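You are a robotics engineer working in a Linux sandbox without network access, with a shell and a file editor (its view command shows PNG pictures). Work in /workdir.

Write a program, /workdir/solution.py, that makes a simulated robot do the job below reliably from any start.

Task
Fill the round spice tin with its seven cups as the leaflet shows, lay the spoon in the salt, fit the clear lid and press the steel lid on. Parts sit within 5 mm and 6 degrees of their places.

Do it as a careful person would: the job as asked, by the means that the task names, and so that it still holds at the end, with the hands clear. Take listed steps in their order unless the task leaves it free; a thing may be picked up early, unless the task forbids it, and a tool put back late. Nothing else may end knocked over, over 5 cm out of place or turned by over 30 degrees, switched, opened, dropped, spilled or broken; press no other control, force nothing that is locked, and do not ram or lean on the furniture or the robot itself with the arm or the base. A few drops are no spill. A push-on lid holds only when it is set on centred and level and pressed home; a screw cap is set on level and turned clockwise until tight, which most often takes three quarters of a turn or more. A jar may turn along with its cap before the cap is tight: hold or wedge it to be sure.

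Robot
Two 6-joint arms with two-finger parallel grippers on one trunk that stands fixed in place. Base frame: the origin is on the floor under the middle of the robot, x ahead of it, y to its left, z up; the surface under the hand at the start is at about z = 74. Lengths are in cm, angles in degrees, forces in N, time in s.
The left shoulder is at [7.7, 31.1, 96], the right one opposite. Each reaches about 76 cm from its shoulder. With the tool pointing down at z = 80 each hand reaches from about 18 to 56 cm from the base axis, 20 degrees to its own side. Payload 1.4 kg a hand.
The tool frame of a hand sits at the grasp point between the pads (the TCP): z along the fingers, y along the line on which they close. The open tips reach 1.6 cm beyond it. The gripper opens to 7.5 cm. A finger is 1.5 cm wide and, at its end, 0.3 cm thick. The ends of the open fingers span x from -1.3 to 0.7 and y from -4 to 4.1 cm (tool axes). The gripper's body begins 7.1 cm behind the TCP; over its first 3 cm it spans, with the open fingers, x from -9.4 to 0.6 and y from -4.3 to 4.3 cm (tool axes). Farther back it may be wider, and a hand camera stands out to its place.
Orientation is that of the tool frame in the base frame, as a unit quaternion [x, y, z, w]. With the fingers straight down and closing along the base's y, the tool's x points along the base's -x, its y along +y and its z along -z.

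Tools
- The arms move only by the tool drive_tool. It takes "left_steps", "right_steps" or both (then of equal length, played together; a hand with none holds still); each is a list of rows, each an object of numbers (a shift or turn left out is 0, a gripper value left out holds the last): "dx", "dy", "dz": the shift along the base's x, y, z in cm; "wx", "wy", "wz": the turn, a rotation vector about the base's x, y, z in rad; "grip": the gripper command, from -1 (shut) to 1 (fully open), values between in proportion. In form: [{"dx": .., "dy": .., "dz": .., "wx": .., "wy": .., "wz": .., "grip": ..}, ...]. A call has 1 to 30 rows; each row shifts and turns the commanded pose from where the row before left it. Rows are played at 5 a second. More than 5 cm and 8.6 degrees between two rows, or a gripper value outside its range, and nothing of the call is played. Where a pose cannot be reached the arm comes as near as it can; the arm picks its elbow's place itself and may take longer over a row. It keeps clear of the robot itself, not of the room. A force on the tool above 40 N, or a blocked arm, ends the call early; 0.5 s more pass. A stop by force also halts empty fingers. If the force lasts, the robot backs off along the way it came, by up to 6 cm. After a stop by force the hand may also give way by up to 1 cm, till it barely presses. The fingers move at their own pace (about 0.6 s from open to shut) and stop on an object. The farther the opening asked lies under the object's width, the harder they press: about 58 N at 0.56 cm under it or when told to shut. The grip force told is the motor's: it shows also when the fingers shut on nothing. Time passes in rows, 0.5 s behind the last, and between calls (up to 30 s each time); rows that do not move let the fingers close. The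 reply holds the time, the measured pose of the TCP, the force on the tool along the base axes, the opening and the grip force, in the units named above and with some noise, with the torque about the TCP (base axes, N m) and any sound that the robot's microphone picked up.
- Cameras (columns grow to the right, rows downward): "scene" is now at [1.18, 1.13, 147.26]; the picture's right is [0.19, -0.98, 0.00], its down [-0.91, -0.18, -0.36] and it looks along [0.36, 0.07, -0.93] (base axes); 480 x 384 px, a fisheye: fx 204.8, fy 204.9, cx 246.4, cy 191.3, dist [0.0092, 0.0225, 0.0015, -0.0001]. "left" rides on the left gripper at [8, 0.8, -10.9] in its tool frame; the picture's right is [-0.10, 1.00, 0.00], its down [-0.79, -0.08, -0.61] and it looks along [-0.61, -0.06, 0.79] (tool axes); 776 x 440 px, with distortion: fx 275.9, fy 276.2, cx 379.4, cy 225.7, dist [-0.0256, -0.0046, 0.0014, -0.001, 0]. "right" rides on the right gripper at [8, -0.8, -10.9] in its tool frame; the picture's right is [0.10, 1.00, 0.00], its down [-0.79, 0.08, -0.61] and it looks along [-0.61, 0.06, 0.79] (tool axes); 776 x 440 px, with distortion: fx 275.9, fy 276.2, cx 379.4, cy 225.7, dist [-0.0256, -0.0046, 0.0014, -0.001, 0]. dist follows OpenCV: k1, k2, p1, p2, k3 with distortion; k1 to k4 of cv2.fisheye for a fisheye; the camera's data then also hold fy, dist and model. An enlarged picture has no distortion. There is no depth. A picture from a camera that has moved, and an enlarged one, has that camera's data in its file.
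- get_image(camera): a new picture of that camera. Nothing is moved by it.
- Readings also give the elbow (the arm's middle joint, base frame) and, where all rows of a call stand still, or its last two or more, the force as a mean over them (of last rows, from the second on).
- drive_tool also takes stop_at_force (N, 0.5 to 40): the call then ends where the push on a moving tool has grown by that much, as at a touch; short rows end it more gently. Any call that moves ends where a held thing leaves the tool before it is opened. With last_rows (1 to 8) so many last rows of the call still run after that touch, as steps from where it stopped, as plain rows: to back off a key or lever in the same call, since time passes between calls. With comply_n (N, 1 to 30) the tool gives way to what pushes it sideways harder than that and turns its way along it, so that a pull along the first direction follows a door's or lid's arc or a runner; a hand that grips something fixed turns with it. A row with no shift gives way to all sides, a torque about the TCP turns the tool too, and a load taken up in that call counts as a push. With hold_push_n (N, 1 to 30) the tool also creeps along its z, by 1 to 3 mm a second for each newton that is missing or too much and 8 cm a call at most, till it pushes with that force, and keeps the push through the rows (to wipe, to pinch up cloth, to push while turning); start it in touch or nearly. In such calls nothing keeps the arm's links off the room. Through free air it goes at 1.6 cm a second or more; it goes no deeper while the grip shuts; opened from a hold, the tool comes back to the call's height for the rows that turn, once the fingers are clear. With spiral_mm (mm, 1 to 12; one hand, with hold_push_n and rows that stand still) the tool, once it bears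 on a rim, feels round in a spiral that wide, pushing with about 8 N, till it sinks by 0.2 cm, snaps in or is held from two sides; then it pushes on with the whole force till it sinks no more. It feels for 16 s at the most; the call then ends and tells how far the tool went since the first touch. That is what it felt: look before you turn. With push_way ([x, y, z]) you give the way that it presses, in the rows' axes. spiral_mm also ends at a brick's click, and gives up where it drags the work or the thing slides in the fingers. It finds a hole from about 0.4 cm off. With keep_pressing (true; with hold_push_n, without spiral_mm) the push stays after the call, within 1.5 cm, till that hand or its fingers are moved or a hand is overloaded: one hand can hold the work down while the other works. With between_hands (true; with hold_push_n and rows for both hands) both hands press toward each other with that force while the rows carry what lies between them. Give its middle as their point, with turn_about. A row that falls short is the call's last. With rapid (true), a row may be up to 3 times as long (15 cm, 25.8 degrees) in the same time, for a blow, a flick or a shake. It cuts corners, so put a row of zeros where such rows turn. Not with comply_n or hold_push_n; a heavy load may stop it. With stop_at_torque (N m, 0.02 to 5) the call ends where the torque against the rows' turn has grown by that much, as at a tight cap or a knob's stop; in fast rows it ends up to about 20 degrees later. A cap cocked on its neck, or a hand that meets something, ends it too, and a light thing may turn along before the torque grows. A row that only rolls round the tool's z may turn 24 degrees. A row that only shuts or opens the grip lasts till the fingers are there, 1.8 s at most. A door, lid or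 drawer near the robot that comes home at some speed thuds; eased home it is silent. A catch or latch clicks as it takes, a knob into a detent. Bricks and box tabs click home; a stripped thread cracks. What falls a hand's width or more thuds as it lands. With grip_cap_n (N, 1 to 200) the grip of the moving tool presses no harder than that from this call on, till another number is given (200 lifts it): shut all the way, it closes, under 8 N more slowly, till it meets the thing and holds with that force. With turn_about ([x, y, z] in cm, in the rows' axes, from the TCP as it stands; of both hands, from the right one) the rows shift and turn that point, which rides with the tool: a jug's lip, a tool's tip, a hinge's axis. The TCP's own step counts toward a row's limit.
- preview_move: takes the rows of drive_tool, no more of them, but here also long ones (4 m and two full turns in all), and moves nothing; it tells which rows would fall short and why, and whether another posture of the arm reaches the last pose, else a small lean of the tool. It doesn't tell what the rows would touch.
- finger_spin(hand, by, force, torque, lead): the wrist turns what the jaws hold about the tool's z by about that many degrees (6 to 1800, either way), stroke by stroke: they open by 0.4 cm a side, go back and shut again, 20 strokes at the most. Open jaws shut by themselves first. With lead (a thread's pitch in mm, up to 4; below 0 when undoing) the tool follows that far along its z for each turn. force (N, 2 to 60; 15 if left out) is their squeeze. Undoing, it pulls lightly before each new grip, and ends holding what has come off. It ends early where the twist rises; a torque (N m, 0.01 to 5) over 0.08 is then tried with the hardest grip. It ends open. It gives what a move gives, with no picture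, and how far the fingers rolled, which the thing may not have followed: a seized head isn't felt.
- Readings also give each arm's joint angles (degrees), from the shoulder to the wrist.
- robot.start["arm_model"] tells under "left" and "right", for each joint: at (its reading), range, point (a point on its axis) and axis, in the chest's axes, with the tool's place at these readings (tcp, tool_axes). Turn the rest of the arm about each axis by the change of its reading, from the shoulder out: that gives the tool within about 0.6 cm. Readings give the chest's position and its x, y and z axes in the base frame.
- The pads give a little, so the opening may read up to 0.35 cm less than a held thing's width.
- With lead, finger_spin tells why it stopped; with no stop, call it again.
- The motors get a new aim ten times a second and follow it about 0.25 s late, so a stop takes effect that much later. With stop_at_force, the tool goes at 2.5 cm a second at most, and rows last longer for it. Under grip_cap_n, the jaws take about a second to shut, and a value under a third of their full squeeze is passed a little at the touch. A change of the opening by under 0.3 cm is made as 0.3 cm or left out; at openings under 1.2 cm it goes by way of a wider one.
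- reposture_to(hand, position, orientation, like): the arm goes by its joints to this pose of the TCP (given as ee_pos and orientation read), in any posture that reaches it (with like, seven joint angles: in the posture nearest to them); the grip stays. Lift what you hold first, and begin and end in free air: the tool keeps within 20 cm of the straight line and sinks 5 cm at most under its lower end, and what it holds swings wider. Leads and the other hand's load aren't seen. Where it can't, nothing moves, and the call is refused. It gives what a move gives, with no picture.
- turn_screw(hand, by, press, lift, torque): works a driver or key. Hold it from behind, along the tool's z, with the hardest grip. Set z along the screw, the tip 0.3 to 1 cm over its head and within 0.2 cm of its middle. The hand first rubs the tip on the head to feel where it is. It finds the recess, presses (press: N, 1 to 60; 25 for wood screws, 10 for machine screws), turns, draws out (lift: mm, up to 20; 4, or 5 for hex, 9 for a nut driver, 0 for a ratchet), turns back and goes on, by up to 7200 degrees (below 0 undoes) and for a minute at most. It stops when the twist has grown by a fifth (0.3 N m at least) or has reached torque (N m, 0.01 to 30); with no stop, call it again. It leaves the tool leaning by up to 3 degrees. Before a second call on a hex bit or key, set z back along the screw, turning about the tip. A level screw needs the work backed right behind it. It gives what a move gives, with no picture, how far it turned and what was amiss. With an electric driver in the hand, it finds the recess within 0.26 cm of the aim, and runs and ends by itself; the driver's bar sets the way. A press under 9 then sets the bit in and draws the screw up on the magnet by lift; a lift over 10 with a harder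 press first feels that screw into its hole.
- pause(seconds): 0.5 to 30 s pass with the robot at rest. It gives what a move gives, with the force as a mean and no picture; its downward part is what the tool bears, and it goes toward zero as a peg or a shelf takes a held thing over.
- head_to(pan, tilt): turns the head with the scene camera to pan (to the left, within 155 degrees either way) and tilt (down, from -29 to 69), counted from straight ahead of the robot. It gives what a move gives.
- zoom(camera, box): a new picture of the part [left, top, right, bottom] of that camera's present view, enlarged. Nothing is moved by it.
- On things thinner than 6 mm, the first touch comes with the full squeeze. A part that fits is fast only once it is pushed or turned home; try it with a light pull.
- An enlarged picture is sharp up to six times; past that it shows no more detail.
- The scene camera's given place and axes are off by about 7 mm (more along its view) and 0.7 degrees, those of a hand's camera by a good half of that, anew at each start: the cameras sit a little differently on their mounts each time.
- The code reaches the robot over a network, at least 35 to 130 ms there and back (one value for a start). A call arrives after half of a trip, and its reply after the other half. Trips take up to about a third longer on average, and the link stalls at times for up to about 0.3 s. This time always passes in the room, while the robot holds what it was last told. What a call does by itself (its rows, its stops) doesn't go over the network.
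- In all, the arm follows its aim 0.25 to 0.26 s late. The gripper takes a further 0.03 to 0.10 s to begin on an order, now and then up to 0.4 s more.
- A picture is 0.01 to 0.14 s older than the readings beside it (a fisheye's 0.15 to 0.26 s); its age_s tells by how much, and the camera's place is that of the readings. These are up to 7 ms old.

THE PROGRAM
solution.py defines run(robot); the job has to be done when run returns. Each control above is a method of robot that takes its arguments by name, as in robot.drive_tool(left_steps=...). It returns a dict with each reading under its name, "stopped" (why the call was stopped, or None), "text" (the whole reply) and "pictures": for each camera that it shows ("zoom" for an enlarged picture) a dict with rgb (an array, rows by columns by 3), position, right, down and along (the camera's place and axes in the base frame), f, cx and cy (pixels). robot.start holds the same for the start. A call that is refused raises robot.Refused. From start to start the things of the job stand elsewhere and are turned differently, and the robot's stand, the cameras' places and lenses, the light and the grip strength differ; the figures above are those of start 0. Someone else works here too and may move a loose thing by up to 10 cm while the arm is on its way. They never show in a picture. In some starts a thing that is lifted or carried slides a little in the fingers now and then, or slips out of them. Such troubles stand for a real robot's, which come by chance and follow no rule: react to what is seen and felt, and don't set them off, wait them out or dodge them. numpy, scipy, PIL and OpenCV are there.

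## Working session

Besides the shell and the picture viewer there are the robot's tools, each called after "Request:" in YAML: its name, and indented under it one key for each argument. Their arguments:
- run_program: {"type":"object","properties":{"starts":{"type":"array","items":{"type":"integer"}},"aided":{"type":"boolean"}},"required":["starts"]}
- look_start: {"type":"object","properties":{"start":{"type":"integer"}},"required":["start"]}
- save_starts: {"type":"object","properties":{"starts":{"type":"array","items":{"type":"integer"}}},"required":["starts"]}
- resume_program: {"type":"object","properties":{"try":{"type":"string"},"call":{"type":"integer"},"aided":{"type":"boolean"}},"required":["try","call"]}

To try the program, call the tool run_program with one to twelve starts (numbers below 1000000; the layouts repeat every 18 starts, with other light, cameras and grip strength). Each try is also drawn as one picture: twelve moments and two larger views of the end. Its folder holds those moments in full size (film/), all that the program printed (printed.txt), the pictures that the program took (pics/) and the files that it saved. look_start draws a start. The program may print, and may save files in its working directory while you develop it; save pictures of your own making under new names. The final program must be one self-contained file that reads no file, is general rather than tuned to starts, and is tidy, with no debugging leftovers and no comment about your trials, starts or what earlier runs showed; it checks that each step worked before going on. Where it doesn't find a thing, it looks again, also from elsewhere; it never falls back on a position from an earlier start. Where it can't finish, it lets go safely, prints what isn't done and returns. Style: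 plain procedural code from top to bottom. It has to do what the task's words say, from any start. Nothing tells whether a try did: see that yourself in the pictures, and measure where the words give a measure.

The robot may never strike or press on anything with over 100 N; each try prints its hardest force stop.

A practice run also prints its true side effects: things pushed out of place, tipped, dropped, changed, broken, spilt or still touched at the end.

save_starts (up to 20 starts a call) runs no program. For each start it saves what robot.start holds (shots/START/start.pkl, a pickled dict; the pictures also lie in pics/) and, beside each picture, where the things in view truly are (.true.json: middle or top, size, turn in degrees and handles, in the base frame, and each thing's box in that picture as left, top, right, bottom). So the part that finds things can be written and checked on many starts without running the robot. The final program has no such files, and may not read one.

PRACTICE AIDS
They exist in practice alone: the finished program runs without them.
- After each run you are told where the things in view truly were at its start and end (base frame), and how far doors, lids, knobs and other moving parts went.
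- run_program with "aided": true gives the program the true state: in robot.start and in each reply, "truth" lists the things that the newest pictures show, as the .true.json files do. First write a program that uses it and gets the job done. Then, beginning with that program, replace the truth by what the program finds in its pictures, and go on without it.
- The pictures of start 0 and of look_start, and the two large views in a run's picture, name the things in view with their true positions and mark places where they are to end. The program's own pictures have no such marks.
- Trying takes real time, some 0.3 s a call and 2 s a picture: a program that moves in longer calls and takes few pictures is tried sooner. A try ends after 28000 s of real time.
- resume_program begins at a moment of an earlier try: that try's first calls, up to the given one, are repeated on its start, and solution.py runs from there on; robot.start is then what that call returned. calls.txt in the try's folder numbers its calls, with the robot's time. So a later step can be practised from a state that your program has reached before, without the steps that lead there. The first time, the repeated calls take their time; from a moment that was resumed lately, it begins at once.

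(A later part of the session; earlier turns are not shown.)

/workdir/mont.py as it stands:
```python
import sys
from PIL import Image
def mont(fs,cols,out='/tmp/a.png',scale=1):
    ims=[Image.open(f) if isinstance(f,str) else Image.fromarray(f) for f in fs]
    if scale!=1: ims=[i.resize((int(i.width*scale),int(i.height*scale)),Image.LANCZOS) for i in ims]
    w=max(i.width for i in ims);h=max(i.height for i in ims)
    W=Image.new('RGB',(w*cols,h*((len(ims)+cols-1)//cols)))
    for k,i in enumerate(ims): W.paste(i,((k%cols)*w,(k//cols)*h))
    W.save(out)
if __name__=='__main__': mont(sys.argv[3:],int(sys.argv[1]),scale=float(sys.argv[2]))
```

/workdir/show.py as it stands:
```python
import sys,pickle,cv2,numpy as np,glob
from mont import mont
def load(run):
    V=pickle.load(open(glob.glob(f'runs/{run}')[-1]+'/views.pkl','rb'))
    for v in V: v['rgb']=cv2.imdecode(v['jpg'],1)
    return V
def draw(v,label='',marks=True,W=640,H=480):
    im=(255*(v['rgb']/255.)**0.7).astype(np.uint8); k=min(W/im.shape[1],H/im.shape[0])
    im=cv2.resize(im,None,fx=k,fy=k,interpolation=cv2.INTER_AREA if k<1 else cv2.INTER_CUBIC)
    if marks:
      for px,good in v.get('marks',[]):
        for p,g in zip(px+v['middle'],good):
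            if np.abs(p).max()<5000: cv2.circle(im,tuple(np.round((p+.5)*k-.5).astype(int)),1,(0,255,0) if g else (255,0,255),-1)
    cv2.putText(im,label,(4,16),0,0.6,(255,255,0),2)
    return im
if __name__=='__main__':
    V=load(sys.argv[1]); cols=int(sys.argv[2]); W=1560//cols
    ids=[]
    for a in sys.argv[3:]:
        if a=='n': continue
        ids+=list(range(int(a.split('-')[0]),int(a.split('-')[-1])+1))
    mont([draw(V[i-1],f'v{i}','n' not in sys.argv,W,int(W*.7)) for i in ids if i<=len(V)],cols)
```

Request:
run_program:
  starts: [3,8,9,12]
  aided: true

```text
start 3: the program ran to its end; ended at 2107 s after 1499 calls; force stops 0; side effects: none; picture: runs/015_start3/film.png
truly, at the start (base frame, cm): round spice tin middle [43.5, -2.0, 77.4], turned -90.0 degrees; salt cup middle [40.0, 17.5, 76.8], turned -90.0 degrees; turmeric cup middle [29.5, 27.7, 76.8], turned 2.0 degrees; chilli cup middle [58.4, 36.9, 76.0], turned -141.0 degrees; fennel cup middle [49.0, 17.5, 76.8], turned -90.0 degrees; mustard cup middle [37.0, 41.7, 76.5], turned 172.0 degrees; coriander cup middle [27.6, 42.9, 76.4], turned -69.0 degrees; cumin cup middle [58.4, 24.2, 76.0], turned 138.0 degrees; little spice spoon middle [34.4, 17.5, 75.2], turned -90.0 degrees; clear inner lid middle [37.0, -45.9, 75.5], turned 67.0 degrees; spice tin lid middle [42.9, -24.3, 76.1], turned 86.0 degrees; grey drying mat middle [37.6, -32.5, 74.2], turned -94.0 degrees; square beech board middle [40.0, 26.5, 74.4], turned -90.0 degrees
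truly, at the end (base frame, cm): round spice tin middle [43.9, -5.0, 77.4], turned -92.0 degrees; salt cup middle [43.6, -5.6, 76.3], turned -163.0 degrees; turmeric cup middle [49.7, -5.6, 76.3], turned 50.0 degrees; chilli cup middle [46.7, -0.8, 77.3], turned -105.0 degrees; fennel cup middle [41.2, -0.2, 76.3], turned -150.0 degrees; mustard cup middle [38.2, -4.7, 76.3], turned 115.0 degrees; coriander cup middle [40.4, -9.8, 76.3], turned -51.0 degrees; cumin cup middle [46.4, -10.3, 76.3], turned 70.0 degrees; little spice spoon middle [34.4, 17.5, 75.2], turned -90.0 degrees; clear inner lid middle [37.0, -46.0, 75.5], turned 67.0 degrees; spice tin lid middle [42.9, -24.3, 76.1], turned 86.0 degrees; grey drying mat middle [37.6, -32.5, 74.2], turned -94.0 degrees; square beech board middle [40.0, 26.5, 74.4], turned -90.0 degrees
False 2083.2 v289 SURVEY FAILED

start 8: the program did not end by itself; ended at 592 s after 533 calls; force stops 0; side effects: cumin cup is still touched; picture: runs/015_start8/film.png
truly, at the start (base frame, cm): round spice tin middle [42.0, -10.3, 77.4], turned -91.0 degrees; salt cup middle [40.0, 12.5, 76.8], turned -90.0 degrees; turmeric cup middle [28.5, 21.2, 76.8], turned 93.0 degrees; chilli cup middle [58.6, 21.7, 76.0], turned -122.0 degrees; fennel cup middle [49.0, 12.5, 76.8], turned -90.0 degrees; mustard cup middle [37.6, 22.9, 76.8], turned 61.0 degrees; coriander cup middle [46.5, 30.6, 76.8], turned -142.0 degrees; cumin cup middle [49.0, 21.5, 76.8], turned -90.0 degrees; little spice spoon middle [30.2, 11.2, 75.2], turned -76.0 degrees; clear inner lid middle [30.6, -53.3, 75.5], turned 88.0 degrees; spice tin lid middle [45.9, -32.3, 76.1], turned 92.0 degrees; square beech board middle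 [40.0, 21.5, 74.4], turned -90.0 degrees; grey drying mat middle [41.4, -40.9, 74.2], turned -88.0 degrees; spice tin leaflet middle [74.0, -9.1, 87.3], turned -99.0 degrees
truly, at the end (base frame, cm): round spice tin middle [42.0, -10.3, 77.4], turned -92.0 degrees; salt cup middle [42.1, -10.5, 76.3], turned -109.0 degrees; turmeric cup middle [47.8, -10.4, 76.3], turned 159.0 degrees; chilli cup middle [44.9, -5.4, 76.3], turned -74.0 degrees; fennel cup middle [39.2, -5.6, 76.3], turned -120.0 degrees; mustard cup middle [37.6, 22.9, 76.8], turned 61.0 degrees; coriander cup middle [46.5, 30.6, 76.8], turned -142.0 degrees; cumin cup middle [49.2, 21.5, 81.3], turned -90.0 degrees; little spice spoon middle [30.2, 11.2, 75.2], turned -76.0 degrees; clear inner lid middle [30.6, -53.3, 75.5], turned 88.0 degrees; spice tin lid middle [45.9, -32.3, 76.1], turned 92.0 degrees; square beech board middle [40.0, 21.5, 74.4], turned -90.0 degrees; grey drying mat middle [41.4, -40.9, 74.2], turned -88.0 degrees; checked cloth middle [82.1, 39.5, 75.8], its own corners [[85.6, 29.6, 74.1], [75.9, 33.8, 74.1], [71.5, 34.5, 74.2], [88.0, 53.5, 74.4]], 29% lying open; spice tin leaflet middle [74.0, -9.1, 87.3], turned -99.0 degrees

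start 9: the program did not end by itself; ended at 1591 s after 1256 calls; force stops 0; side effects: none; picture: runs/015_start9/film.png
truly, at the start (base frame, cm): round spice tin middle [48.5, -7.0, 77.4], turned -90.0 degrees; salt cup middle [40.9, 6.8, 76.7], turned -108.0 degrees; turmeric cup middle [36.0, 21.5, 76.8], turned -90.0 degrees; chilli cup middle [54.2, 27.2, 76.8], turned -143.0 degrees; fennel cup middle [61.6, 14.1, 76.3], turned 88.0 degrees; mustard cup middle [33.2, 37.5, 76.4], turned -119.0 degrees; coriander cup middle [51.1, 37.5, 76.4], turned 55.0 degrees; cumin cup middle [64.9, 25.6, 76.0], turned -87.0 degrees; little spice spoon middle [31.0, 15.2, 74.9], turned 48.0 degrees; clear inner lid middle [40.9, -55.5, 75.5], turned -106.0 degrees; spice tin lid middle [43.2, -30.8, 76.1], turned -147.0 degrees; square beech board middle [45.0, 21.5, 74.4], turned -90.0 degrees; grey drying mat middle [45.0, -38.1, 74.2], turned -90.0 degrees
truly, at the end (base frame, cm): round spice tin middle [43.7, -10.3, 77.4], turned -101.0 degrees; salt cup middle [43.5, -10.4, 76.3], turned 35.0 degrees; turmeric cup middle [48.7, -10.9, 76.3], turned -145.0 degrees; chilli cup middle [46.6, -5.2, 76.3], turned -168.0 degrees; fennel cup middle [40.8, -5.2, 76.3], turned 135.0 degrees; mustard cup middle [33.2, 37.5, 76.4], turned -119.0 degrees; coriander cup middle [35.6, 31.2, 76.8], turned 2.0 degrees; cumin cup middle [46.2, -15.6, 76.3], turned -173.0 degrees; little spice spoon middle [31.0, 15.2, 74.9], turned 48.0 degrees; clear inner lid middle [40.9, -55.5, 75.5], turned -106.0 degrees; spice tin lid middle [43.2, -30.8, 76.1], turned -147.0 degrees; grey drying mat middle [45.0, -38.2, 74.2], turned -90.0 degrees

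start 12: the program did not end by itself; ended at 903 s after 736 calls; force stops 0; side effects: none; picture: runs/015_start12/film.png
truly, at the start (base frame, cm): round spice tin middle [37.9, -24.8, 77.4], turned -89.0 degrees; salt cup middle [35.0, -2.5, 76.8], turned -90.0 degrees; turmeric cup middle [27.9, 5.0, 76.8], turned 104.0 degrees; chilli cup middle [44.0, 15.5, 76.8], turned -90.0 degrees; fennel cup middle [44.0, -2.5, 76.8], turned -90.0 degrees; mustard cup middle [27.4, 16.0, 76.8], turned -94.0 degrees; coriander cup middle [35.9, 22.4, 76.4], turned -13.0 degrees; cumin cup middle [48.7, 7.0, 76.8], turned -34.0 degrees; little spice spoon middle [21.7, -8.1, 74.5], turned 162.0 degrees; clear inner lid middle [36.4, -68.9, 75.5], turned -113.0 degrees; spice tin lid middle [42.0, -46.5, 76.1], turned 90.0 degrees; grey drying mat middle [37.2, -55.0, 74.2], turned -90.0 degrees; spice tin leaflet middle [69.3, -25.3, 87.3], turned -83.0 degrees; square beech board middle [35.0, 6.5, 74.4], turned -90.0 degrees
truly, at the end (base frame, cm): round spice tin middle [37.9, -24.8, 77.4], turned -89.0 degrees; salt cup middle [37.9, -24.7, 76.3], turned 45.0 degrees; turmeric cup middle [43.9, -24.9, 76.3], turned 33.0 degrees; chilli cup middle [41.1, -19.8, 76.3], turned -100.0 degrees; fennel cup middle [35.0, -19.9, 76.3], turned 173.0 degrees; mustard cup middle [25.8, 15.1, 76.8], turned 171.0 degrees; coriander cup middle [34.9, -29.8, 76.3], turned 3.0 degrees; cumin cup middle [40.7, -29.8, 76.3], turned -153.0 degrees; little spice spoon middle [21.7, -8.1, 74.4], turned 161.0 degrees; clear inner lid middle [36.4, -68.9, 75.5], turned -113.0 degrees; spice tin lid middle [42.0, -46.5, 76.1], turned 90.0 degrees; grey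 drying mat middle [37.2, -55.0, 74.2], turned -90.0 degrees
```

```bash
cd /workdir; tail -n 3 runs/015_start{8,9,12}/printed.txt | cut -c1-300; ls runs/015_start8; grep -E "====|SURVEY|HELD|STOP|NOT SEEN|FALLB|down|ground" runs/015_start3/log.txt | cut -c1-210 | head -70
```

```text
==> runs/015_start8/printed.txt <==

==> runs/015_start9/printed.txt <==

==> runs/015_start12/printed.txt <==
calls.txt
film
film.png
pics
printed.txt
solution.py
  13.7 v2   SURVEY [42.98 -1.94 80.8 ] 0.70
  13.7 v2   ==== salt cup left pitch 15 [0.22 0.   0.73] room 0.60 [39.28 17.65 78.8 ] -20 -> [42.98 -1.94 78.3 ] -40 TIN
  84.4 v15  down [-0.03  0.09  0.07] est [42.95 -1.85 78.29]
 105.8 v16  SURVEY [42.96 -1.93 80.8 ] 0.71 sal [-0.05 -0.03] 0.59
 105.8 v16  ==== fennel cup left pitch 15 [0.22 0.   0.73] room 0.60 [48.26 17.66 78.8 ] -15 -> [40.1   3.03 78.3 ] -60 TIN
 164.4 v31  down [-0.04 -0.11  0.05] est [40.06  2.91 78.27]
 185.5 v32  SURVEY [42.98 -1.95 80.8 ] 0.74 sal [-0.07 -0.01] 0.58 fen [-0.08 -0.17] 0.71
 185.5 v32  ==== chilli cup left pitch 40 [-0.13  0.    0.91] room 0.48 [57.48 37.12 78.  ] 10 -> [45.85  3.01 78.3 ] 45 TIN
 251.7 v51  down [ 0.06 -0.01  0.02] est [45.91  3.   78.24]
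 272.3 v52  SURVEY [42.97 -1.93 80.8 ] 0.78 sal [-0.05 -0.03] 0.59 fen [-0.08 -0.18] 0.77 chi [ 0.12 -0.02] 0.73
 272.3 v52  ==== turmeric cup left pitch 40 [-0.38  0.    0.91] room 0.31 [28.65 27.81 78.8 ] -75 -> [48.7  -1.93 78.3 ] -20 TIN
 337.8 v70  down [-0.09  0.01  0.07] est [48.6  -1.92 78.29]
 358.9 v71  SURVEY [42.98 -1.93 80.8 ] 0.78 sal [-0.12 -0.03] 0.57 fen [-0.09 -0.19] 0.76 chi [ 0.11 -0.04] 0.91 tur [-0.15 -0.11] 0.90
 358.9 v71  ==== cumin cup left pitch 40 [-0.13  0.    0.91] room 0.35 [57.63 24.4  78.  ] -5 -> [45.81 -6.97 78.3 ] -75 TIN
 429.3 v89  down [ 0.02 -0.01  0.07] est [45.83 -6.98 78.29]
 450.7 v90  SURVEY [42.96 -1.92 80.8 ] 0.75 sal [-0.1  -0.03] 0.59 fen [-0.11 -0.19] 0.77 chi [ 0.11 -0.05] 0.90 tur [-0.13 -0.1 ] 0.96 cum [ 0.02 -0.13] 0.94
 450.7 v90  ==== coriander cup left pitch 10 [0.04 0.   0.71] room 0.20 [26.67 43.32 78.4 ] 35 -> [40.09 -6.89 78.3 ] 50 TIN
 516.4 v107 down [-0.03 -0.07  0.05] est [40.06 -6.96 78.27]
 537.9 v108 SURVEY [42.96 -1.92 80.8 ] 0.80 sal [-0.1  -0.04] 0.59 fen [-0.09 -0.2 ] 0.75 chi [ 0.09 -0.05] 0.91 tur [-0.13 -0.11] 0.95 cum [ 0.04 -0.14] 0.97 cor [ 0.01 -0.  ] 0.81
 537.9 v108 ==== mustard cup left pitch 15 [-0.33  0.    0.73] room 0.06 [36.03 42.46 78.4 ] 24 -> [37.17 -2.04 78.3 ] 0 TIN
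 600.0 v121 down [ 0.08 -0.02  0.04] est [37.25 -2.06 78.26]
 622.8 v122 SURVEY [42.81 -1.99 80.8 ] 0.86 sal [-0.08 -0.03] 0.58 fen [0.17 0.27] 0.86 chi [ 0.08 -0.02] 0.91 tur [-0.13 -0.03] 0.95 cum [ 0.11 -0.12] 0.99 cor [ 0.2  -0.28] 0.83 mus [ 0.2  -0.19] 0.74
 622.8 v122 ==== mustard cup left pitch 15 [-0.33  0.    0.73] room 0.12 [37.29 -2.18 78.3 ] -0 -> [37.08 -1.99 78.3 ] 0 TIN
 692.9 v137 down [ 0.07 -0.04  0.07] est [37.15 -2.03 78.29]
 714.7 v138 SURVEY [42.83 -1.99 80.8 ] 0.86 sal [-0.08 -0.02] 0.62 fen [0.25 0.45] 0.83 chi [ 0.09 -0.  ] 0.89 tur [-0.12 -0.05] 0.96 cum [ 0.11 -0.12] 0.97 cor [ 0.36 -0.46] 0.88 mus [ 0.   -0.13] 0.79
 714.7 v138 ==== salt cup left pitch 25 [0.07 0.   0.78] room 0.00 [42.74 -2.01 78.3 ] 55 -> [42.79 -1.99 78.3 ] 0 TIN
 790.4 v152 down [ 0.01 -0.04  0.1 ] est [42.8  -2.03 78.32]
 811.8 v153 SURVEY [42.83 -1.99 80.8 ] 0.87 sal [-0.01 -0.11] 0.58 fen [0.33 0.41] 0.82 chi [ 0.07 -0.01] 0.88 tur [-0.13 -0.05] 0.96 cum [ 0.12 -0.19] 0.93 cor [ 0.36 -0.46] 0.88 mus [ 0.23 -0.14] 0.73
 811.8 v153 ==== fennel cup left pitch 15 [-0.33  0.    0.73] room -0.01 [40.3   3.38 78.3 ] 5 -> [39.97  2.97 78.3 ] -65 TIN
 862.1 v160 HELD UP 1.50
 881.9 v161 SURVEY [43.05 -2.84 80.8 ] 0.86 sal [-0.02 -0.08] 0.58 fen [0.35 0.39] 0.81 chi [ 0.11 -0.01] 0.89 tur [-0.13 -0.04] 0.93 cum [ 0.11 -0.18] 0.94 cor [ 0.33 -0.42] 0.86 mus [ 0.22 -0.09] 0.74
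 881.9 v161 ==== fennel cup left pitch 15 [-0.33  0.    0.73] room -0.01 [40.54  2.51 78.3 ] 5 -> [40.19  2.12 78.3 ] -65 TIN
 943.7 v167 HELD UP 1.57
 964.8 v168 SURVEY [43.06 -3.7  80.8 ] 0.86 sal [-0.   -0.07] 0.58 fen [0.25 0.3 ] 0.82 chi [0.01 0.02] 0.88 tur [-0.14  0.1 ] 0.92 cum [ 0.22 -0.11] 0.94 cor [ 0.49 -0.46] 0.88 mus [ 0.01 -0.23] 0.76
 964.8 v168 ==== coriander cup right pitch 15 [-0.33  0.    0.73] room -0.00 [40.69 -9.13 78.3 ] 0 -> [40.28 -8.76 78.3 ] 60 TIN
1025.3 v176 HELD UP 1.61
1046.9 v177 SURVEY [43.27 -2.37 80.8 ] 0.86 sal [-0.   -0.11] 0.58 fen [0.24 0.3 ] 0.81 chi [-0.    0.03] 0.88 tur [-0.13  0.08] 0.91 cum [ 0.25 -0.09] 0.92 cor [ 0.54 -0.45] 0.85 mus [ 0.01 -0.29] 0.76
1046.9 v177 ==== coriander cup right pitch 10 [-0.26  0.    0.71] room 0.01 [40.95 -7.77 78.3 ] 60 -> [40.51 -7.47 78.3 ] 65 TIN
1132.9 v190 down [-0.11 -0.04  0.11] est [40.4  -7.5  78.33]
1156.6 v191 SURVEY [43.29 -2.37 80.8 ] 0.86 sal [-0.01 -0.11] 0.58 fen [0.23 0.28] 0.82 chi [0.   0.04] 0.87 tur [-0.13  0.08] 0.92 cum [0.45 0.01] 0.99 cor [-0.07 -0.1 ] 0.84 mus [ 0.1  -0.07] 0.70
1156.6 v191 ==== cumin cup right pitch 10 [-0.26  0.    0.71] room 0.11 [46.61 -7.32 78.3 ] 120 -> [46.16 -7.35 78.3 ] 120 TIN
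1255.3 v207 down [ 0.16 -0.14  0.13] est [46.33 -7.48 78.35]
1279.3 v208 SURVEY [43.33 -2.37 80.8 ] 0.86 sal [-0.03 -0.1 ] 0.59 fen [0.22 0.29] 0.83 chi [-0.02  0.04] 0.86 tur [0.06 0.34] 0.85 cum [-0.03 -0.02] 0.99 cor [-0.37 -0.11] 0.85 mus [ 0.17 -0.1 ] 0.69
1279.3 v208 ==== mustard cup left pitch 15 [-0.33  0.    0.73] room -0.01 [37.77 -2.47 78.3 ] -6 -> [37.6  -2.37 78.3 ] -5 TIN
1365.5 v223 down [-0.09 -0.11  0.15] est [37.5  -2.48 78.37]
1389.8 v224 SURVEY [43.08 -2.36 80.8 ] 0.86 sal [ 0.03 -0.18] 0.56 fen [0.7  0.61] 0.86 chi [0.2  0.11] 0.87 tur [0.09 0.43] 0.81 cum [0.09 0.  ] 0.98 cor [-0.22 -0.18] 0.85 mus [ 0.12 -0.03] 0.75
1389.8 v224 ==== fennel cup left pitch 15 [-0.33  0.    0.73] room 0.11 [40.91  3.21 78.3 ] -0 -> [40.21  2.6  78.3 ] -60 TIN
1448.7 v230 HELD UP 1.49
1470.8 v231 SURVEY [43.15 -3.19 80.8 ] 0.87 sal [ 0.03 -0.13] 0.58 fen [0.67 0.58] 0.85 chi [0.18 0.13] 0.88 tur [0.09 0.49] 0.82 cum [0.12 0.03] 1.00 cor [-0.18 -0.17] 0.86 mus [ 0.12 -0.02] 0.77
1470.8 v231 ==== fennel cup left pitch 15 [-0.33  0.    0.73] room 0.09 [40.96  2.36 78.3 ] -0 -> [40.29  1.77 78.3 ] -60 TIN
1536.7 v237 HELD UP 1.46
1557.6 v238 SURVEY [43.51 -4.21 80.8 ] 0.87 sal [ 0.   -0.11] 0.58 fen [0.82 0.64] 0.86 chi [0.32 0.02] 0.89 tur [0.09 0.35] 0.84 cum [-0.04 -0.05] 0.98 cor [-0.35 -0.06] 0.86 mus [0.12 0.14] 0.75
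1557.6 v238 ==== fennel cup left pitch 15 [-0.33  0.    0.73] room 0.06 [41.47  1.39 78.3 ] 0 -> [40.7   0.84 78.3 ] -60 TIN
1644.4 v244 HELD UP 1.49
1665.3 v245 SURVEY [43.88 -4.99 80.8 ] 0.83 sal [ 0.01 -0.11] 0.57 fen [1.09 0.69] 0.86 chi [ 0.53 -0.12] 0.91 tur [0.12 0.1 ] 0.82 cum [-0.24 -0.16] 0.96 cor [-0.53  0.11] 0.82 mus [0.15 0.4 ] 0.74
1665.3 v245 ==== fennel cup left pitch 15 [-0.33  0.    0.73] room 0.03 [42.1   0.67 78.3 ] -5 -> [41.22  0.18 78.3 ] -65 TIN
1728.6 v251 HELD UP 1.48
1751.0 v252 SURVEY [43.94 -5.44 80.8 ] 0.85 sal [-0.   -0.12] 0.54 fen [1.11 0.65] 0.88 chi [ 0.55 -0.17] 0.92 tur [0.11 0.03] 0.82 cum [-0.29 -0.18] 0.94 cor [-0.59  0.15] 0.81 mus [0.13 0.43] 0.76
1751.0 v252 ==== fennel cup left pitch 5 [-0.18  0.    0.7 ] room 0.05 [42.18  0.17 78.3 ] -60 -> [41.27 -0.28 78.3 ] -70 TIN
1845.0 v268 down [ 0.05 -0.11  0.13] est [41.33 -0.39 78.35]
1869.2 v269 SURVEY [43.92 -5.44 80.8 ] 0.85 sal [ 0.02 -0.11] 0.56 fen [0.19 0.1 ] 0.82 chi [ 0.65 -0.15] 0.87 tur [0.12 0.01] 0.83 cum [-0.29 -0.19] 0.93 cor [-0.58  0.15] 0.82 mus [0.12 0.41] 0.76
1869.2 v269 ==== chilli cup left pitch 15 [-0.33  0.    0.73] room -0.00 [47.43 -0.63 78.3 ] -55 -> [46.88 -0.48 78.3 ] -120 TIN
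1933.8 v276 HELD UP 1.52
1953.7 v277 SURVEY [43.47 -5.46 80.8 ] 0.84 sal [ 0.01 -0.12] 0.58 fen [-0.01 -0.06] 0.81 chi [ 0.44 -0.04] 0.85 tur [0.12 0.21] 0.84 cum [-0.07 -0.07] 0.96 cor [-0.37  0.01] 0.84 mus [0.1  0.16] 0.76
1953.7 v277 ==== chilli cup right pitch 15 [0.22 0.   0.73] room -0.04 [46.78 -0.54 78.3 ] 125 -> [46.31 -0.46 78.3 ] 60 TIN
1993.1 v282 HELD UP 1.76
2010.8 v283 SURVEY [43.49 -5.46 80.8 ] 0.85 sal [ 0.   -0.13] 0.56 fen [-0.02 -0.06] 0.81 chi [ 0.45 -0.04] 0.85 tur [0.1  0.23] 0.85 cum [-0.08 -0.08] 0.95 cor [-0.37  0.01] 0.82 mus [0.09 0.16] 0.76
2010.8 v283 ==== chilli cup left pitch 15 [0.22 0.   0.73] room -0.03 [46.8  -0.54 78.3 ] -35 -> [46.33 -0.44 78.3 ] 60 TIN
2083.2 v287 SURVEY FAILED
2083.2 v288 SURVEY FAILED
```

```bash
cd /workdir; awk '$1>=565 && $1<=623' runs/015_start3/log.txt | cut -c1-170; grep -n "gap" runs/015_start3/log.txt | head -24 | cut -c1-90
```

```text
 573.3 v111   creep [ 0.04  0.03 -0.01] [ 0.4  1.1 -1.7]
 574.5 v111   creep [-0.14  0.04 -0.29] [ 3.8  4.  -0.7]
 575.5 v111   creep [-0.04 -0.04 -0.14] [-4.3 -3.9 -0.2]
 576.6 v111   creep [-0.04  0.14 -0.16] [ 0.7  0.3 -0.7]
 576.6 v111    truth [36.46 41.68 83.1 ] 15 171.00 tin [43.5, -2.0, 77.4]
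 576.6 v112    held [-0.12 -0.   -0.18] [0.21 0.24 0.  ] cover 0.94 5.34
 583.2 v113    fix [ 0.16  0.07 -0.3 ] [2.35 0.37 0.  ] cover 0.59
 583.2 v114    held [-0.   -0.    0.01] [-0.05 -0.03 -0.  ] cover 0.92 5.34
 583.2 v114 room now 0.02 0.00
 585.1 v114 go 1 [-0.11  0.09  0.08] 0.14
 586.5 v114   creep [-0.09  0.05  0.05] [ 0.4 -0.2 -0.6]
 586.5 v115    fix [0.01 0.19 0.32] [-1.74 -0.82  0.44] cover 0.49
 586.5 v116    held [-0.  0.  0.] [ 0.03 -0.03  0.  ] cover 0.87 5.34
 586.5 v116 stage 7.40 0.28 est [37.23 -1.78 85.88]
 586.5 v116    truth [37.26 -1.82 85.8 ] 2 146.00 tin [43.5, -2.0, 77.4]
 588.3 v116 go 1 [ 0.01 -0.05  0.24] 0.11
 588.3 v117    fix [ 0.05  0.04 -0.01] [-0.01 -0.02  0.06] cover 0.49
 588.3 v118    held [-0.   -0.    0.01] [ 0.02 -0.04  0.  ] cover 0.84 5.34
 588.3 v118 stage 7.40 0.15 est [37.22 -1.95 85.44]
 588.3 v118    truth [37.26 -1.92 85.4 ] 0 146.00 tin [43.5, -2.0, 77.4]
 588.3 v118 go 0 [-0.05 -0.09  0.  ] 0.11
 590.3 v118   creep [0.02 0.04 0.24] [0.2 0.2 0.2]
 591.5 v118   creep [ 0.02 -0.    0.16] [ 0.1 -0.4  0.5]
 591.5 v119    fix [-0.02  0.02 -0.02] [ 0.06 -0.01 -0.01] cover 0.50
 591.5 v120    held [ 0.01  0.   -0.01] [0.01 0.1  0.  ] cover 0.81 5.34
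 591.5 v120 stage 4.70 0.06 est [37.16 -2.03 82.85]
 591.5 v120    truth [37.16 -1.92 82.8 ] 0 145.00 tin [43.5, -2.0, 77.4]
 591.5 v120 go 0 [ 0.01 -0.02  0.  ] 0.03
 593.3 v120   creep [ 0.1  -0.12  0.26] [-3.6  3.7 -0.1]
 594.4 v120   creep [0.04 0.02 0.09] [ 0.6 -0.3  0.1]
 595.4 v120   creep [ 0.05 -0.19  0.26] [-1.1  0.9 -0.2]
 596.4 v120   creep [0.1  0.04 0.24] [-0.9  1.2  0.8]
 596.4 v121    fix [ 0.05  0.06 -0.  ] [-0.04 -0.11 -0.09] cover 0.55
 596.4 v121 stage 1.30 0.11 est [37.15 -2.01 79.36]
 596.4 v121    truth [37.16 -1.92 79.4 ] 0 146.00 tin [43.5, -2.0, 77.4]
 598.0 v121   creep [ 0.03 -0.06  0.22] [-0.8  1.8 -0.7]
 599.0 v121   creep [ 0.    0.07 -0.07] [ 0.   0.8 -0.6]
 600.0 v121   creep [-0.08  0.02 -0.04] [ 1.2 -2.   5.7]
 600.0 v121 down [ 0.08 -0.02  0.04] est [37.25 -2.06 78.26]
 600.0 v121    truth [37.26 -2.12 78.3 ] 0 146.00 tin [43.5, -2.0, 77.4]
 602.8 v121 gap 6.00 6.03 0.10 [0.9, -0.2, -0.4]
 602.8 v121    truth [37.16 -2.12 78.3 ] 0 146.00 tin [43.4, -2.0, 77.4]
 604.1 v121   creep [-0.03 -0.03  0.31] [-0.5  0.3 -1.3]
 605.1 v121   creep [ 0.07  0.01 -0.01] [ 0.4 -0.3 -1.6]
 606.1 v121   creep [-0.04  0.03 -0.21] [-0.2  0.  -0.9]
 607.4 v121   creep [-0.09  0.04 -0.22] [-0.4  0.7 -0.7]
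 608.6 v121   creep [ 0.01  0.09 -0.09] [-0.3  0.2 -1.5]
 609.8 v121   creep [-0.15  0.02 -0.1 ] [-0.1  0.6 -0.9]
 611.1 v121   creep [ 0.    0.03 -0.07] [ 0.3 -0.4 -1. ]
 611.1 v121    truth [37.16 -2.12 78.3 ] 0 146.00 tin [43.4, -2.0, 77.4]
 622.8 v121 gap 7.50 7.50 0.10 [1.0, 1.4, 0.2]
 622.8 v122 cups [0.07 0.14 0.04 0.05 0.09 0.11 0.11] [3 6 0 1 2 5 4] [0.61 0.85 0.94 0.94 1.   0.89 0.74] [ 0.07 -0.03  0.  ]
 622.8 v122 SURVEY [42.81 -1.99 80.8 ] 0.86 sal [-0.08 -0.03] 0.58 fen [0.17 0.27] 0.86 chi [ 0.08 -0.02] 0.91 tur [-0.13 -0.03] 0.95 cum [ 0.11 -0.12] 0.99 cor [ 0.2  -0
 622.8 v122 ==== mustard cup left pitch 15 [-0.33  0.    0.73] room 0.12 [37.29 -2.18 78.3 ] -0 -> [37.08 -1.99 78.3 ] 0 TIN
1:   7.6 v0   gap 7.50 7.50 0.00 [1.4, 1.7, 0.7]
2:  13.7 v0   gap 7.50 7.50 0.20 [0.6, -0.7, 0.4]
9:  43.5 v4   gap 7.50 7.50 0.20 [0.7, 0.6, -0.6]
26:  57.5 v6   gap 0 5.28 15.90 [-2.5, 0.9, 0.6]
69:  86.2 v15  gap 6.00 6.00 0.00 [-1.8, 1.2, -0.1]
79: 105.8 v15  gap 7.50 7.50 0.00 [-0.2, 0.2, 0.5]
85: 119.2 v18  gap 7.50 7.50 0.00 [0.0, -0.7, 0.7]
102: 131.8 v20  gap 0 5.19 16.30 [-3.1, 0.1, 0.5]
151: 166.2 v31  gap 6.00 5.97 0.00 [-1.8, 0.6, -0.4]
161: 185.5 v31  gap 7.50 7.47 0.10 [0.6, 0.7, -0.8]
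167: 197.4 v34  gap 7.50 7.47 0.00 [1.4, 0.0, 1.4]
184: 211.8 v36  gap 0 5.34 16.10 [6.6, 1.0, -0.2]
243: 253.3 v51  gap 6.00 6.03 0.00 [-0.2, -1.3, -0.1]
253: 272.3 v51  gap 7.50 7.50 0.10 [0.3, 0.2, -0.5]
259: 284.9 v54  gap 7.50 7.50 0.00 [-0.5, -0.3, 1.2]
276: 299.2 v56  gap 0 5.19 16.30 [-1.6, -2.2, 1.3]
330: 339.5 v70  gap 6.00 6.00 0.10 [-1.5, 1.6, 0.4]
340: 358.9 v70  gap 7.50 7.50 0.00 [1.2, 1.5, 1.0]
345: 371.1 v72  gap 7.50 7.50 0.00 [-0.1, -0.4, -0.3]
362: 384.1 v74  gap 0 5.28 16.50 [-7.7, 0.3, 1.7]
422: 431.1 v89  gap 6.00 5.97 0.10 [1.8, 1.0, -0.6]
432: 450.7 v89  gap 7.50 7.47 0.10 [0.8, 0.5, 0.2]
437: 461.1 v91  gap 7.50 7.47 0.00 [-0.1, 0.6, 0.9]
458: 476.0 v94  gap 0 5.19 16.50 [-0.9, -1.2, 0.2]
```

```bash
cd /workdir; ls -la runs/015_start3/views.pkl; python3 show.py 015_start3 3 116-122 137 138
```

```text
-rw-r--r-- 1 agent agent 36170199 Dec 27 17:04 runs/015_start3/views.pkl
```

View /tmp/a.png

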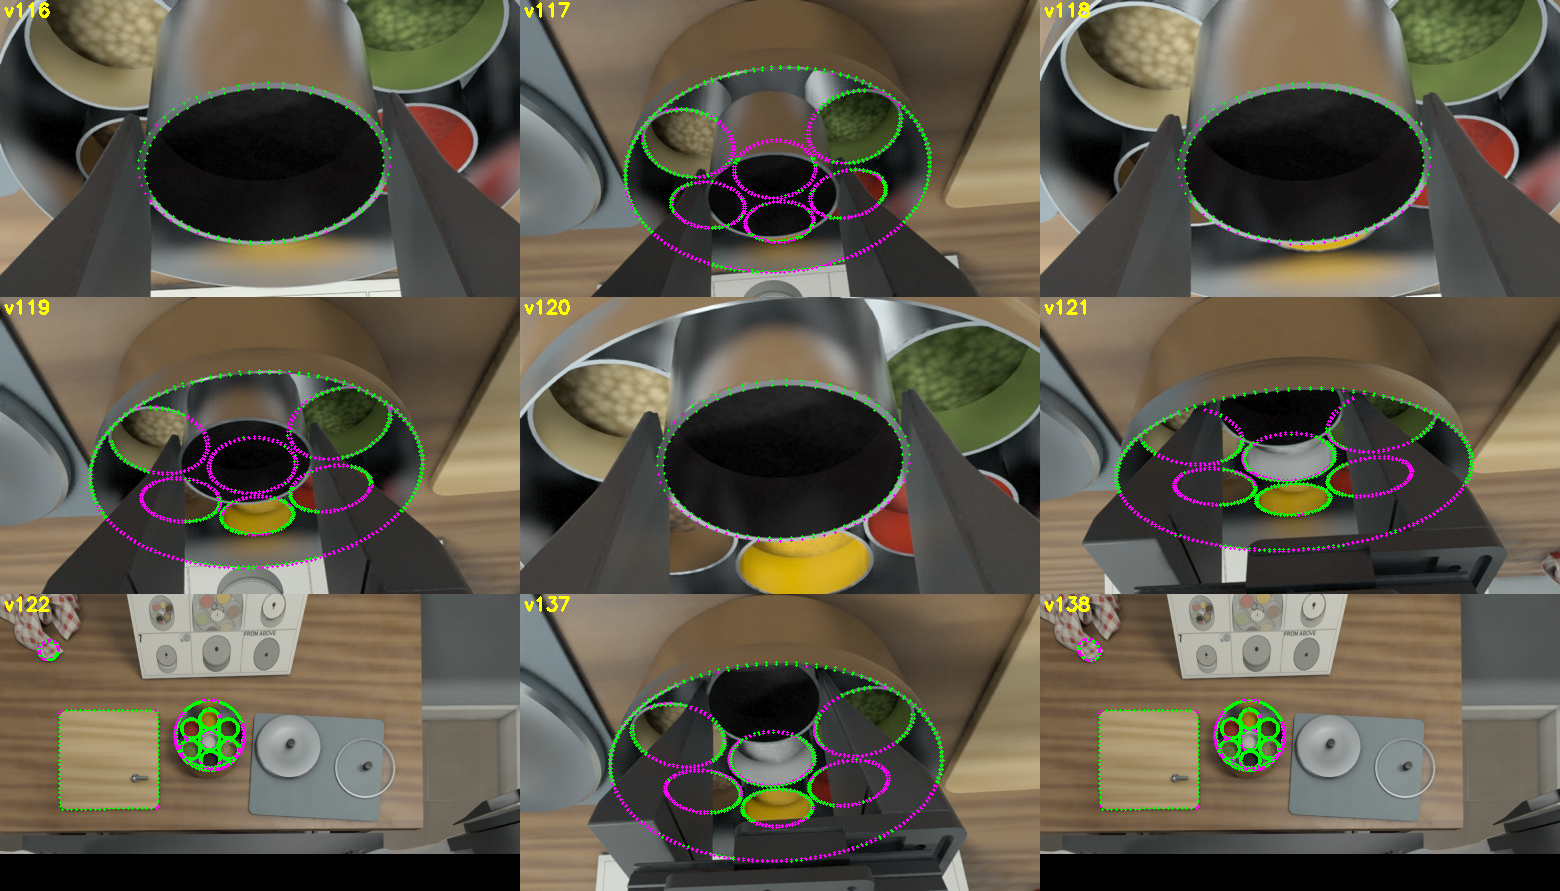

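```bash
cd /workdir && ls && wc -l src/* && cat build.py src/05_dbg.txt && cat src/10_base.py
```

```text
build.py
data.py
f1.py
lib.py
lib0.py
mont.py
old
pics
runs
shots
show.py
solution.py
src
start0
t1.py
t10.py
t11.py
t2.py
t3.py
t4.py
t5.py
t6.py
t7.py
t8.py
t9.py
tab.py
vis.py
x1.py
x2.py
x3.py
x4.py
   22 src/05_dbg.txt
  169 src/10_base.py
  195 src/20_vision.py
   54 src/22_things.py
  138 src/24_motion.py
  203 src/25_survey.py
  100 src/30_hand.py
  109 src/40_plan.py
  117 src/50_handle.py
   61 src/60_cups.py
   26 src/90_run.py
 1194 total
import sys,glob,re
final='--final' in sys.argv
extra=[a for a in sys.argv[1:] if a.endswith('.py')]
s=''.join(open(f).read() for f in sorted(glob.glob('src/*.py')))
if final:
    s='\n'.join(l for l in s.split('\n') if '#DBG' not in l)
else:
    s+=''.join('\n\n'+open(f).read() for f in extra)
    s=s.replace('def run(robot):','def real_run(robot):')+'\n\n'+open('src/05_dbg.txt').read()
open('lib.py' if '--lib' in sys.argv else 'solution.py','w').write(s)
import pickle, time, traceback
np.set_printoptions(precision=2, suppress=True, linewidth=220)
VIEWS = []
LOG = []
WW = {}
def dbg(*a):
    t = WW['w']['reply']['time'] if WW and 'reply' in WW['w'] else 0
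    LOG.append('%6.1f v%-3d ' % (t, len(VIEWS)) + ' '.join(('%.2f' % x if isinstance(x, float) else str(x)) for x in a))
def dump():
    open('log.txt', 'w').write('\n'.join(LOG) + '\n')
    out = []
    for v in VIEWS:
        d = {k: x for k, x in v.items() if k not in ('tones', 'rgb', 'edges')}
        d['jpg'] = cv2.imencode('.jpg', v['rgb'], [cv2.IMWRITE_JPEG_QUALITY, 96, cv2.IMWRITE_JPEG_SAMPLING_FACTOR, cv2.IMWRITE_JPEG_SAMPLING_FACTOR_444])[1]
        out.append(d)
    pickle.dump(out, open('views.pkl', 'wb'))
def run(robot):
    try:
        real_run(robot)
    except BaseException:
        dbg(traceback.format_exc()); print(traceback.format_exc()[-900:])
    dump()
"""Fill the round spice tin as its leaflet shows, lay the spoon in the salt and put both lids on.

The head camera finds the things. Every grip and every setting down is then steered by the hand's
own camera, which measures the round rims against the fingertips. Lengths are in cm.
"""
import cv2
import numpy as np
from scipy.optimize import linear_sum_assignment
from scipy.spatial.transform import Rotation

UP, ZERO = np.array([0.0, 0.0, 1.0]), np.zeros(3)
HANDS = ("left", "right")
TABLE_Z = 74.0
SURVEY_X, SURVEY_Y = (12, 84), (-88, 56)

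# The parts.
CUP_R, CUP_H, CUP_WALL = 2.7, 4.0, 0.14
TIN_R, TIN_H, TIN_WALL, TIN_FLOOR = 8.86, 6.8, 0.11, 0.3
BOARD_HALF, BOARD_H = 14.0, 0.8
LIDS = {"clear lid": {"top": 0.4, "knob": 1.7}, "steel lid": {"top": 1.2, "knob": 1.9}}
SPICE_TONES = {"salt": (4.9, -0.02, -0.04), "fennel": (4.11, -0.48, -0.5), "chilli": (3.66, -1.23, 0.52),
               "turmeric": (4.11, -1.69, -0.66), "cumin": (3.68, -0.57, -0.05),
               "coriander": (4.34, -0.5, -0.16), "mustard": (3.34, -0.05, 0.01)}
BOWL_R, HANDLE_END, HANDLE_HALF, SPOON_H = 1.05, 3.35, 0.4, 0.9

# The leaflet: the salt first, in the middle; then the ring, by bearing from straight ahead.
RING_R = 5.73
RING = {"fennel": 120, "chilli": 60, "turmeric": 0, "cumin": 300, "coriander": 240, "mustard": 180}
CUPS = ("salt",) + tuple(RING)
SPOON_BEARING = -90

# A finger, in tool axes: its straight edge, its end, and how it widens and thickens from there.
EDGE_X, END_Z, END_WIDTH, END_THICK, WIDENS, THICKENS = 0.7, 1.6, 1.07, 0.3, 0.89, 0.17
OPEN = 7.5

# Moving and looking.
HIGH = 89.0
SLACK = np.array([0.17, 0.35, 0.1, 0.12, 0.17, 0.2])
STILL = {"dx": 0.0}
HEAD_POSES = ((-3, 56), (12, 50), (-18, 62))


# ---------------------------------------------------------------- geometry

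def unit(v):
    v = np.asarray(v, float)
    return v / np.maximum(np.linalg.norm(v, axis=-1, keepdims=True), 1e-12)


def dot(a, b):
    return (a * b).sum(-1)


def size(v):
    return float(np.linalg.norm(v))


def turn(vector):
    return Rotation.from_rotvec(vector).as_matrix()


def turn_vector(rot):
    return Rotation.from_matrix(rot).as_rotvec()


def angle(a, b):
    return float(np.degrees(np.arccos(np.clip(unit(a) @ unit(b), -1, 1))))


def swing(a, b):
    """The least turn that takes direction a to direction b."""
    return turn(unit(np.cross(a, b)) * np.radians(angle(a, b)))


def heading(degrees):
    a = np.radians(degrees)
    return np.stack([np.cos(a), np.sin(a), 0 * a], -1)


def spin(degrees):
    return turn(np.radians(degrees) * UP)


def bearing(v):
    return float(np.degrees(np.arctan2(v[1], v[0])))


def wrap(degrees):
    return (degrees + 180) % 360 - 180


def level(v):
    return np.asarray(v) * [1, 1, 0]


def basis(normal):
    u = unit(np.cross([0.0, 1.0, 0.0], normal))
    return u, np.cross(normal, u)


def circle(centre, normal, radius, count):
    a = np.arange(count)[:, None] * 2 * np.pi / count
    u, v = basis(normal)
    return centre[..., None, :] + radius * (np.cos(a) * u[..., None, :] + np.sin(a) * v[..., None, :])


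def tool_turn(yaw, pitch):
    """The tool pointing down with its camera behind, then pitched ahead and turned to this heading."""
    ahead, c, s = heading(yaw), np.cos(np.radians(pitch)), np.sin(np.radians(pitch))
    return np.stack([-c * ahead - s * UP, np.cross(UP, ahead), s * ahead - c * UP], -1)


def climb(score, limits):
    """The best point within +-limits, by a random search that narrows."""
    rng = np.random.default_rng(0)
    x = rng.uniform(-1, 1, (12000, len(limits))) * limits
    x = x[np.argsort(-score(x))[:24]]
    for spread in np.geomspace(0.15, 0.007, 14):
        y = x[:, None] + rng.normal(size=(len(x), 30, len(limits))) * limits * spread
        y[:, 0] = x
        s = score(y.reshape(-1, len(limits))).reshape(len(x), -1)
        x = y[np.arange(len(x)), s.argmax(1)]
    return x[s.max(1).argmax()]


# ---------------------------------------------------------------- the arms

def read_arm(model, chest):
    used = [0, 1, 3, 4, 5, 6]
    arm = {key: np.array(model[key], float)[used] for key in ("at", "range", "point", "axis")}
    arm.update(point=arm["point"] + chest, axis=unit(arm["axis"]), home=np.array(model["tcp"]) + chest,
               home_rot=Rotation.from_matrix(np.array(model["tool_axes"]).T).as_matrix())
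    tcp, rot, points = forward(arm, [0, 0, 90, 0, 90, 0])
    wrist = np.array([points[4][0], points[4][1], points[5][2]])
    fore = points[3] - points[2]
    arm.update(shoulder=np.array([*points[0][:2], points[1][2]]), stand_off=points[1][0] - points[0][0],
               upper=size(points[2] - points[1]), fore=size(fore), crank=np.arctan2(fore[2], fore[0]),
               link=wrist[0] - points[3][0], wrist=rot.T @ (wrist - tcp), sense=np.sign(arm["axis"][0][2]))
    return arm


def forward(arm, angles):
    rot, shift, points = np.eye(3), np.zeros(3), []
    for point, axis, at, q in zip(arm["point"], arm["axis"], arm["at"], angles):
        points.append(rot @ point + shift)
        step = turn(rot @ axis * np.radians(q - at))
        rot, shift = step @ rot, step @ (shift - points[-1]) + points[-1]
    return rot @ arm["home"] + shift, rot @ arm["home_rot"], points


def inverse(arm, pos, rot):
    """Joint angles for poses, and the room left to the nearest limit (below 0: out of reach)."""
    wrist = pos + rot @ arm["wrist"] - arm["shoulder"]
    out, z = unit(level(wrist)), rot[..., 2]
    dip = np.arctan2(-z[..., 2], dot(z, out))
    x = dot(wrist, out) - arm["stand_off"] - arm["link"] * np.cos(dip)
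    h = wrist[..., 2] + arm["link"] * np.sin(dip)
    a, b, span = arm["upper"], arm["fore"], np.hypot(x, h)
    bend = np.arccos(np.clip((span ** 2 - a * a - b * b) / (2 * a * b), -1, 1))
    lean = np.arctan2(x, h) - np.arctan2(b * np.sin(bend), a + b * np.cos(bend))
    elbow = bend + arm["crank"]
    under = -np.sin(dip)[..., None] * out - np.cos(dip)[..., None] * UP
    q = np.stack([arm["sense"] * np.arctan2(out[..., 1], out[..., 0]), lean, elbow,
                  dip - lean - elbow + np.pi / 2,
                  np.pi / 2 - arm["sense"] * np.arcsin(np.clip(dot(z, np.cross(UP, out)), -1, 1)),
                  arm["sense"] * np.arctan2(-dot(rot[..., 1], under), dot(rot[..., 0], under))], -1)
    q = np.degrees(q)
    room = np.minimum(q - arm["range"][:, 0], arm["range"][:, 1] - q).min(-1)
    return q, np.minimum(room, 6 * (a + b - span))
```

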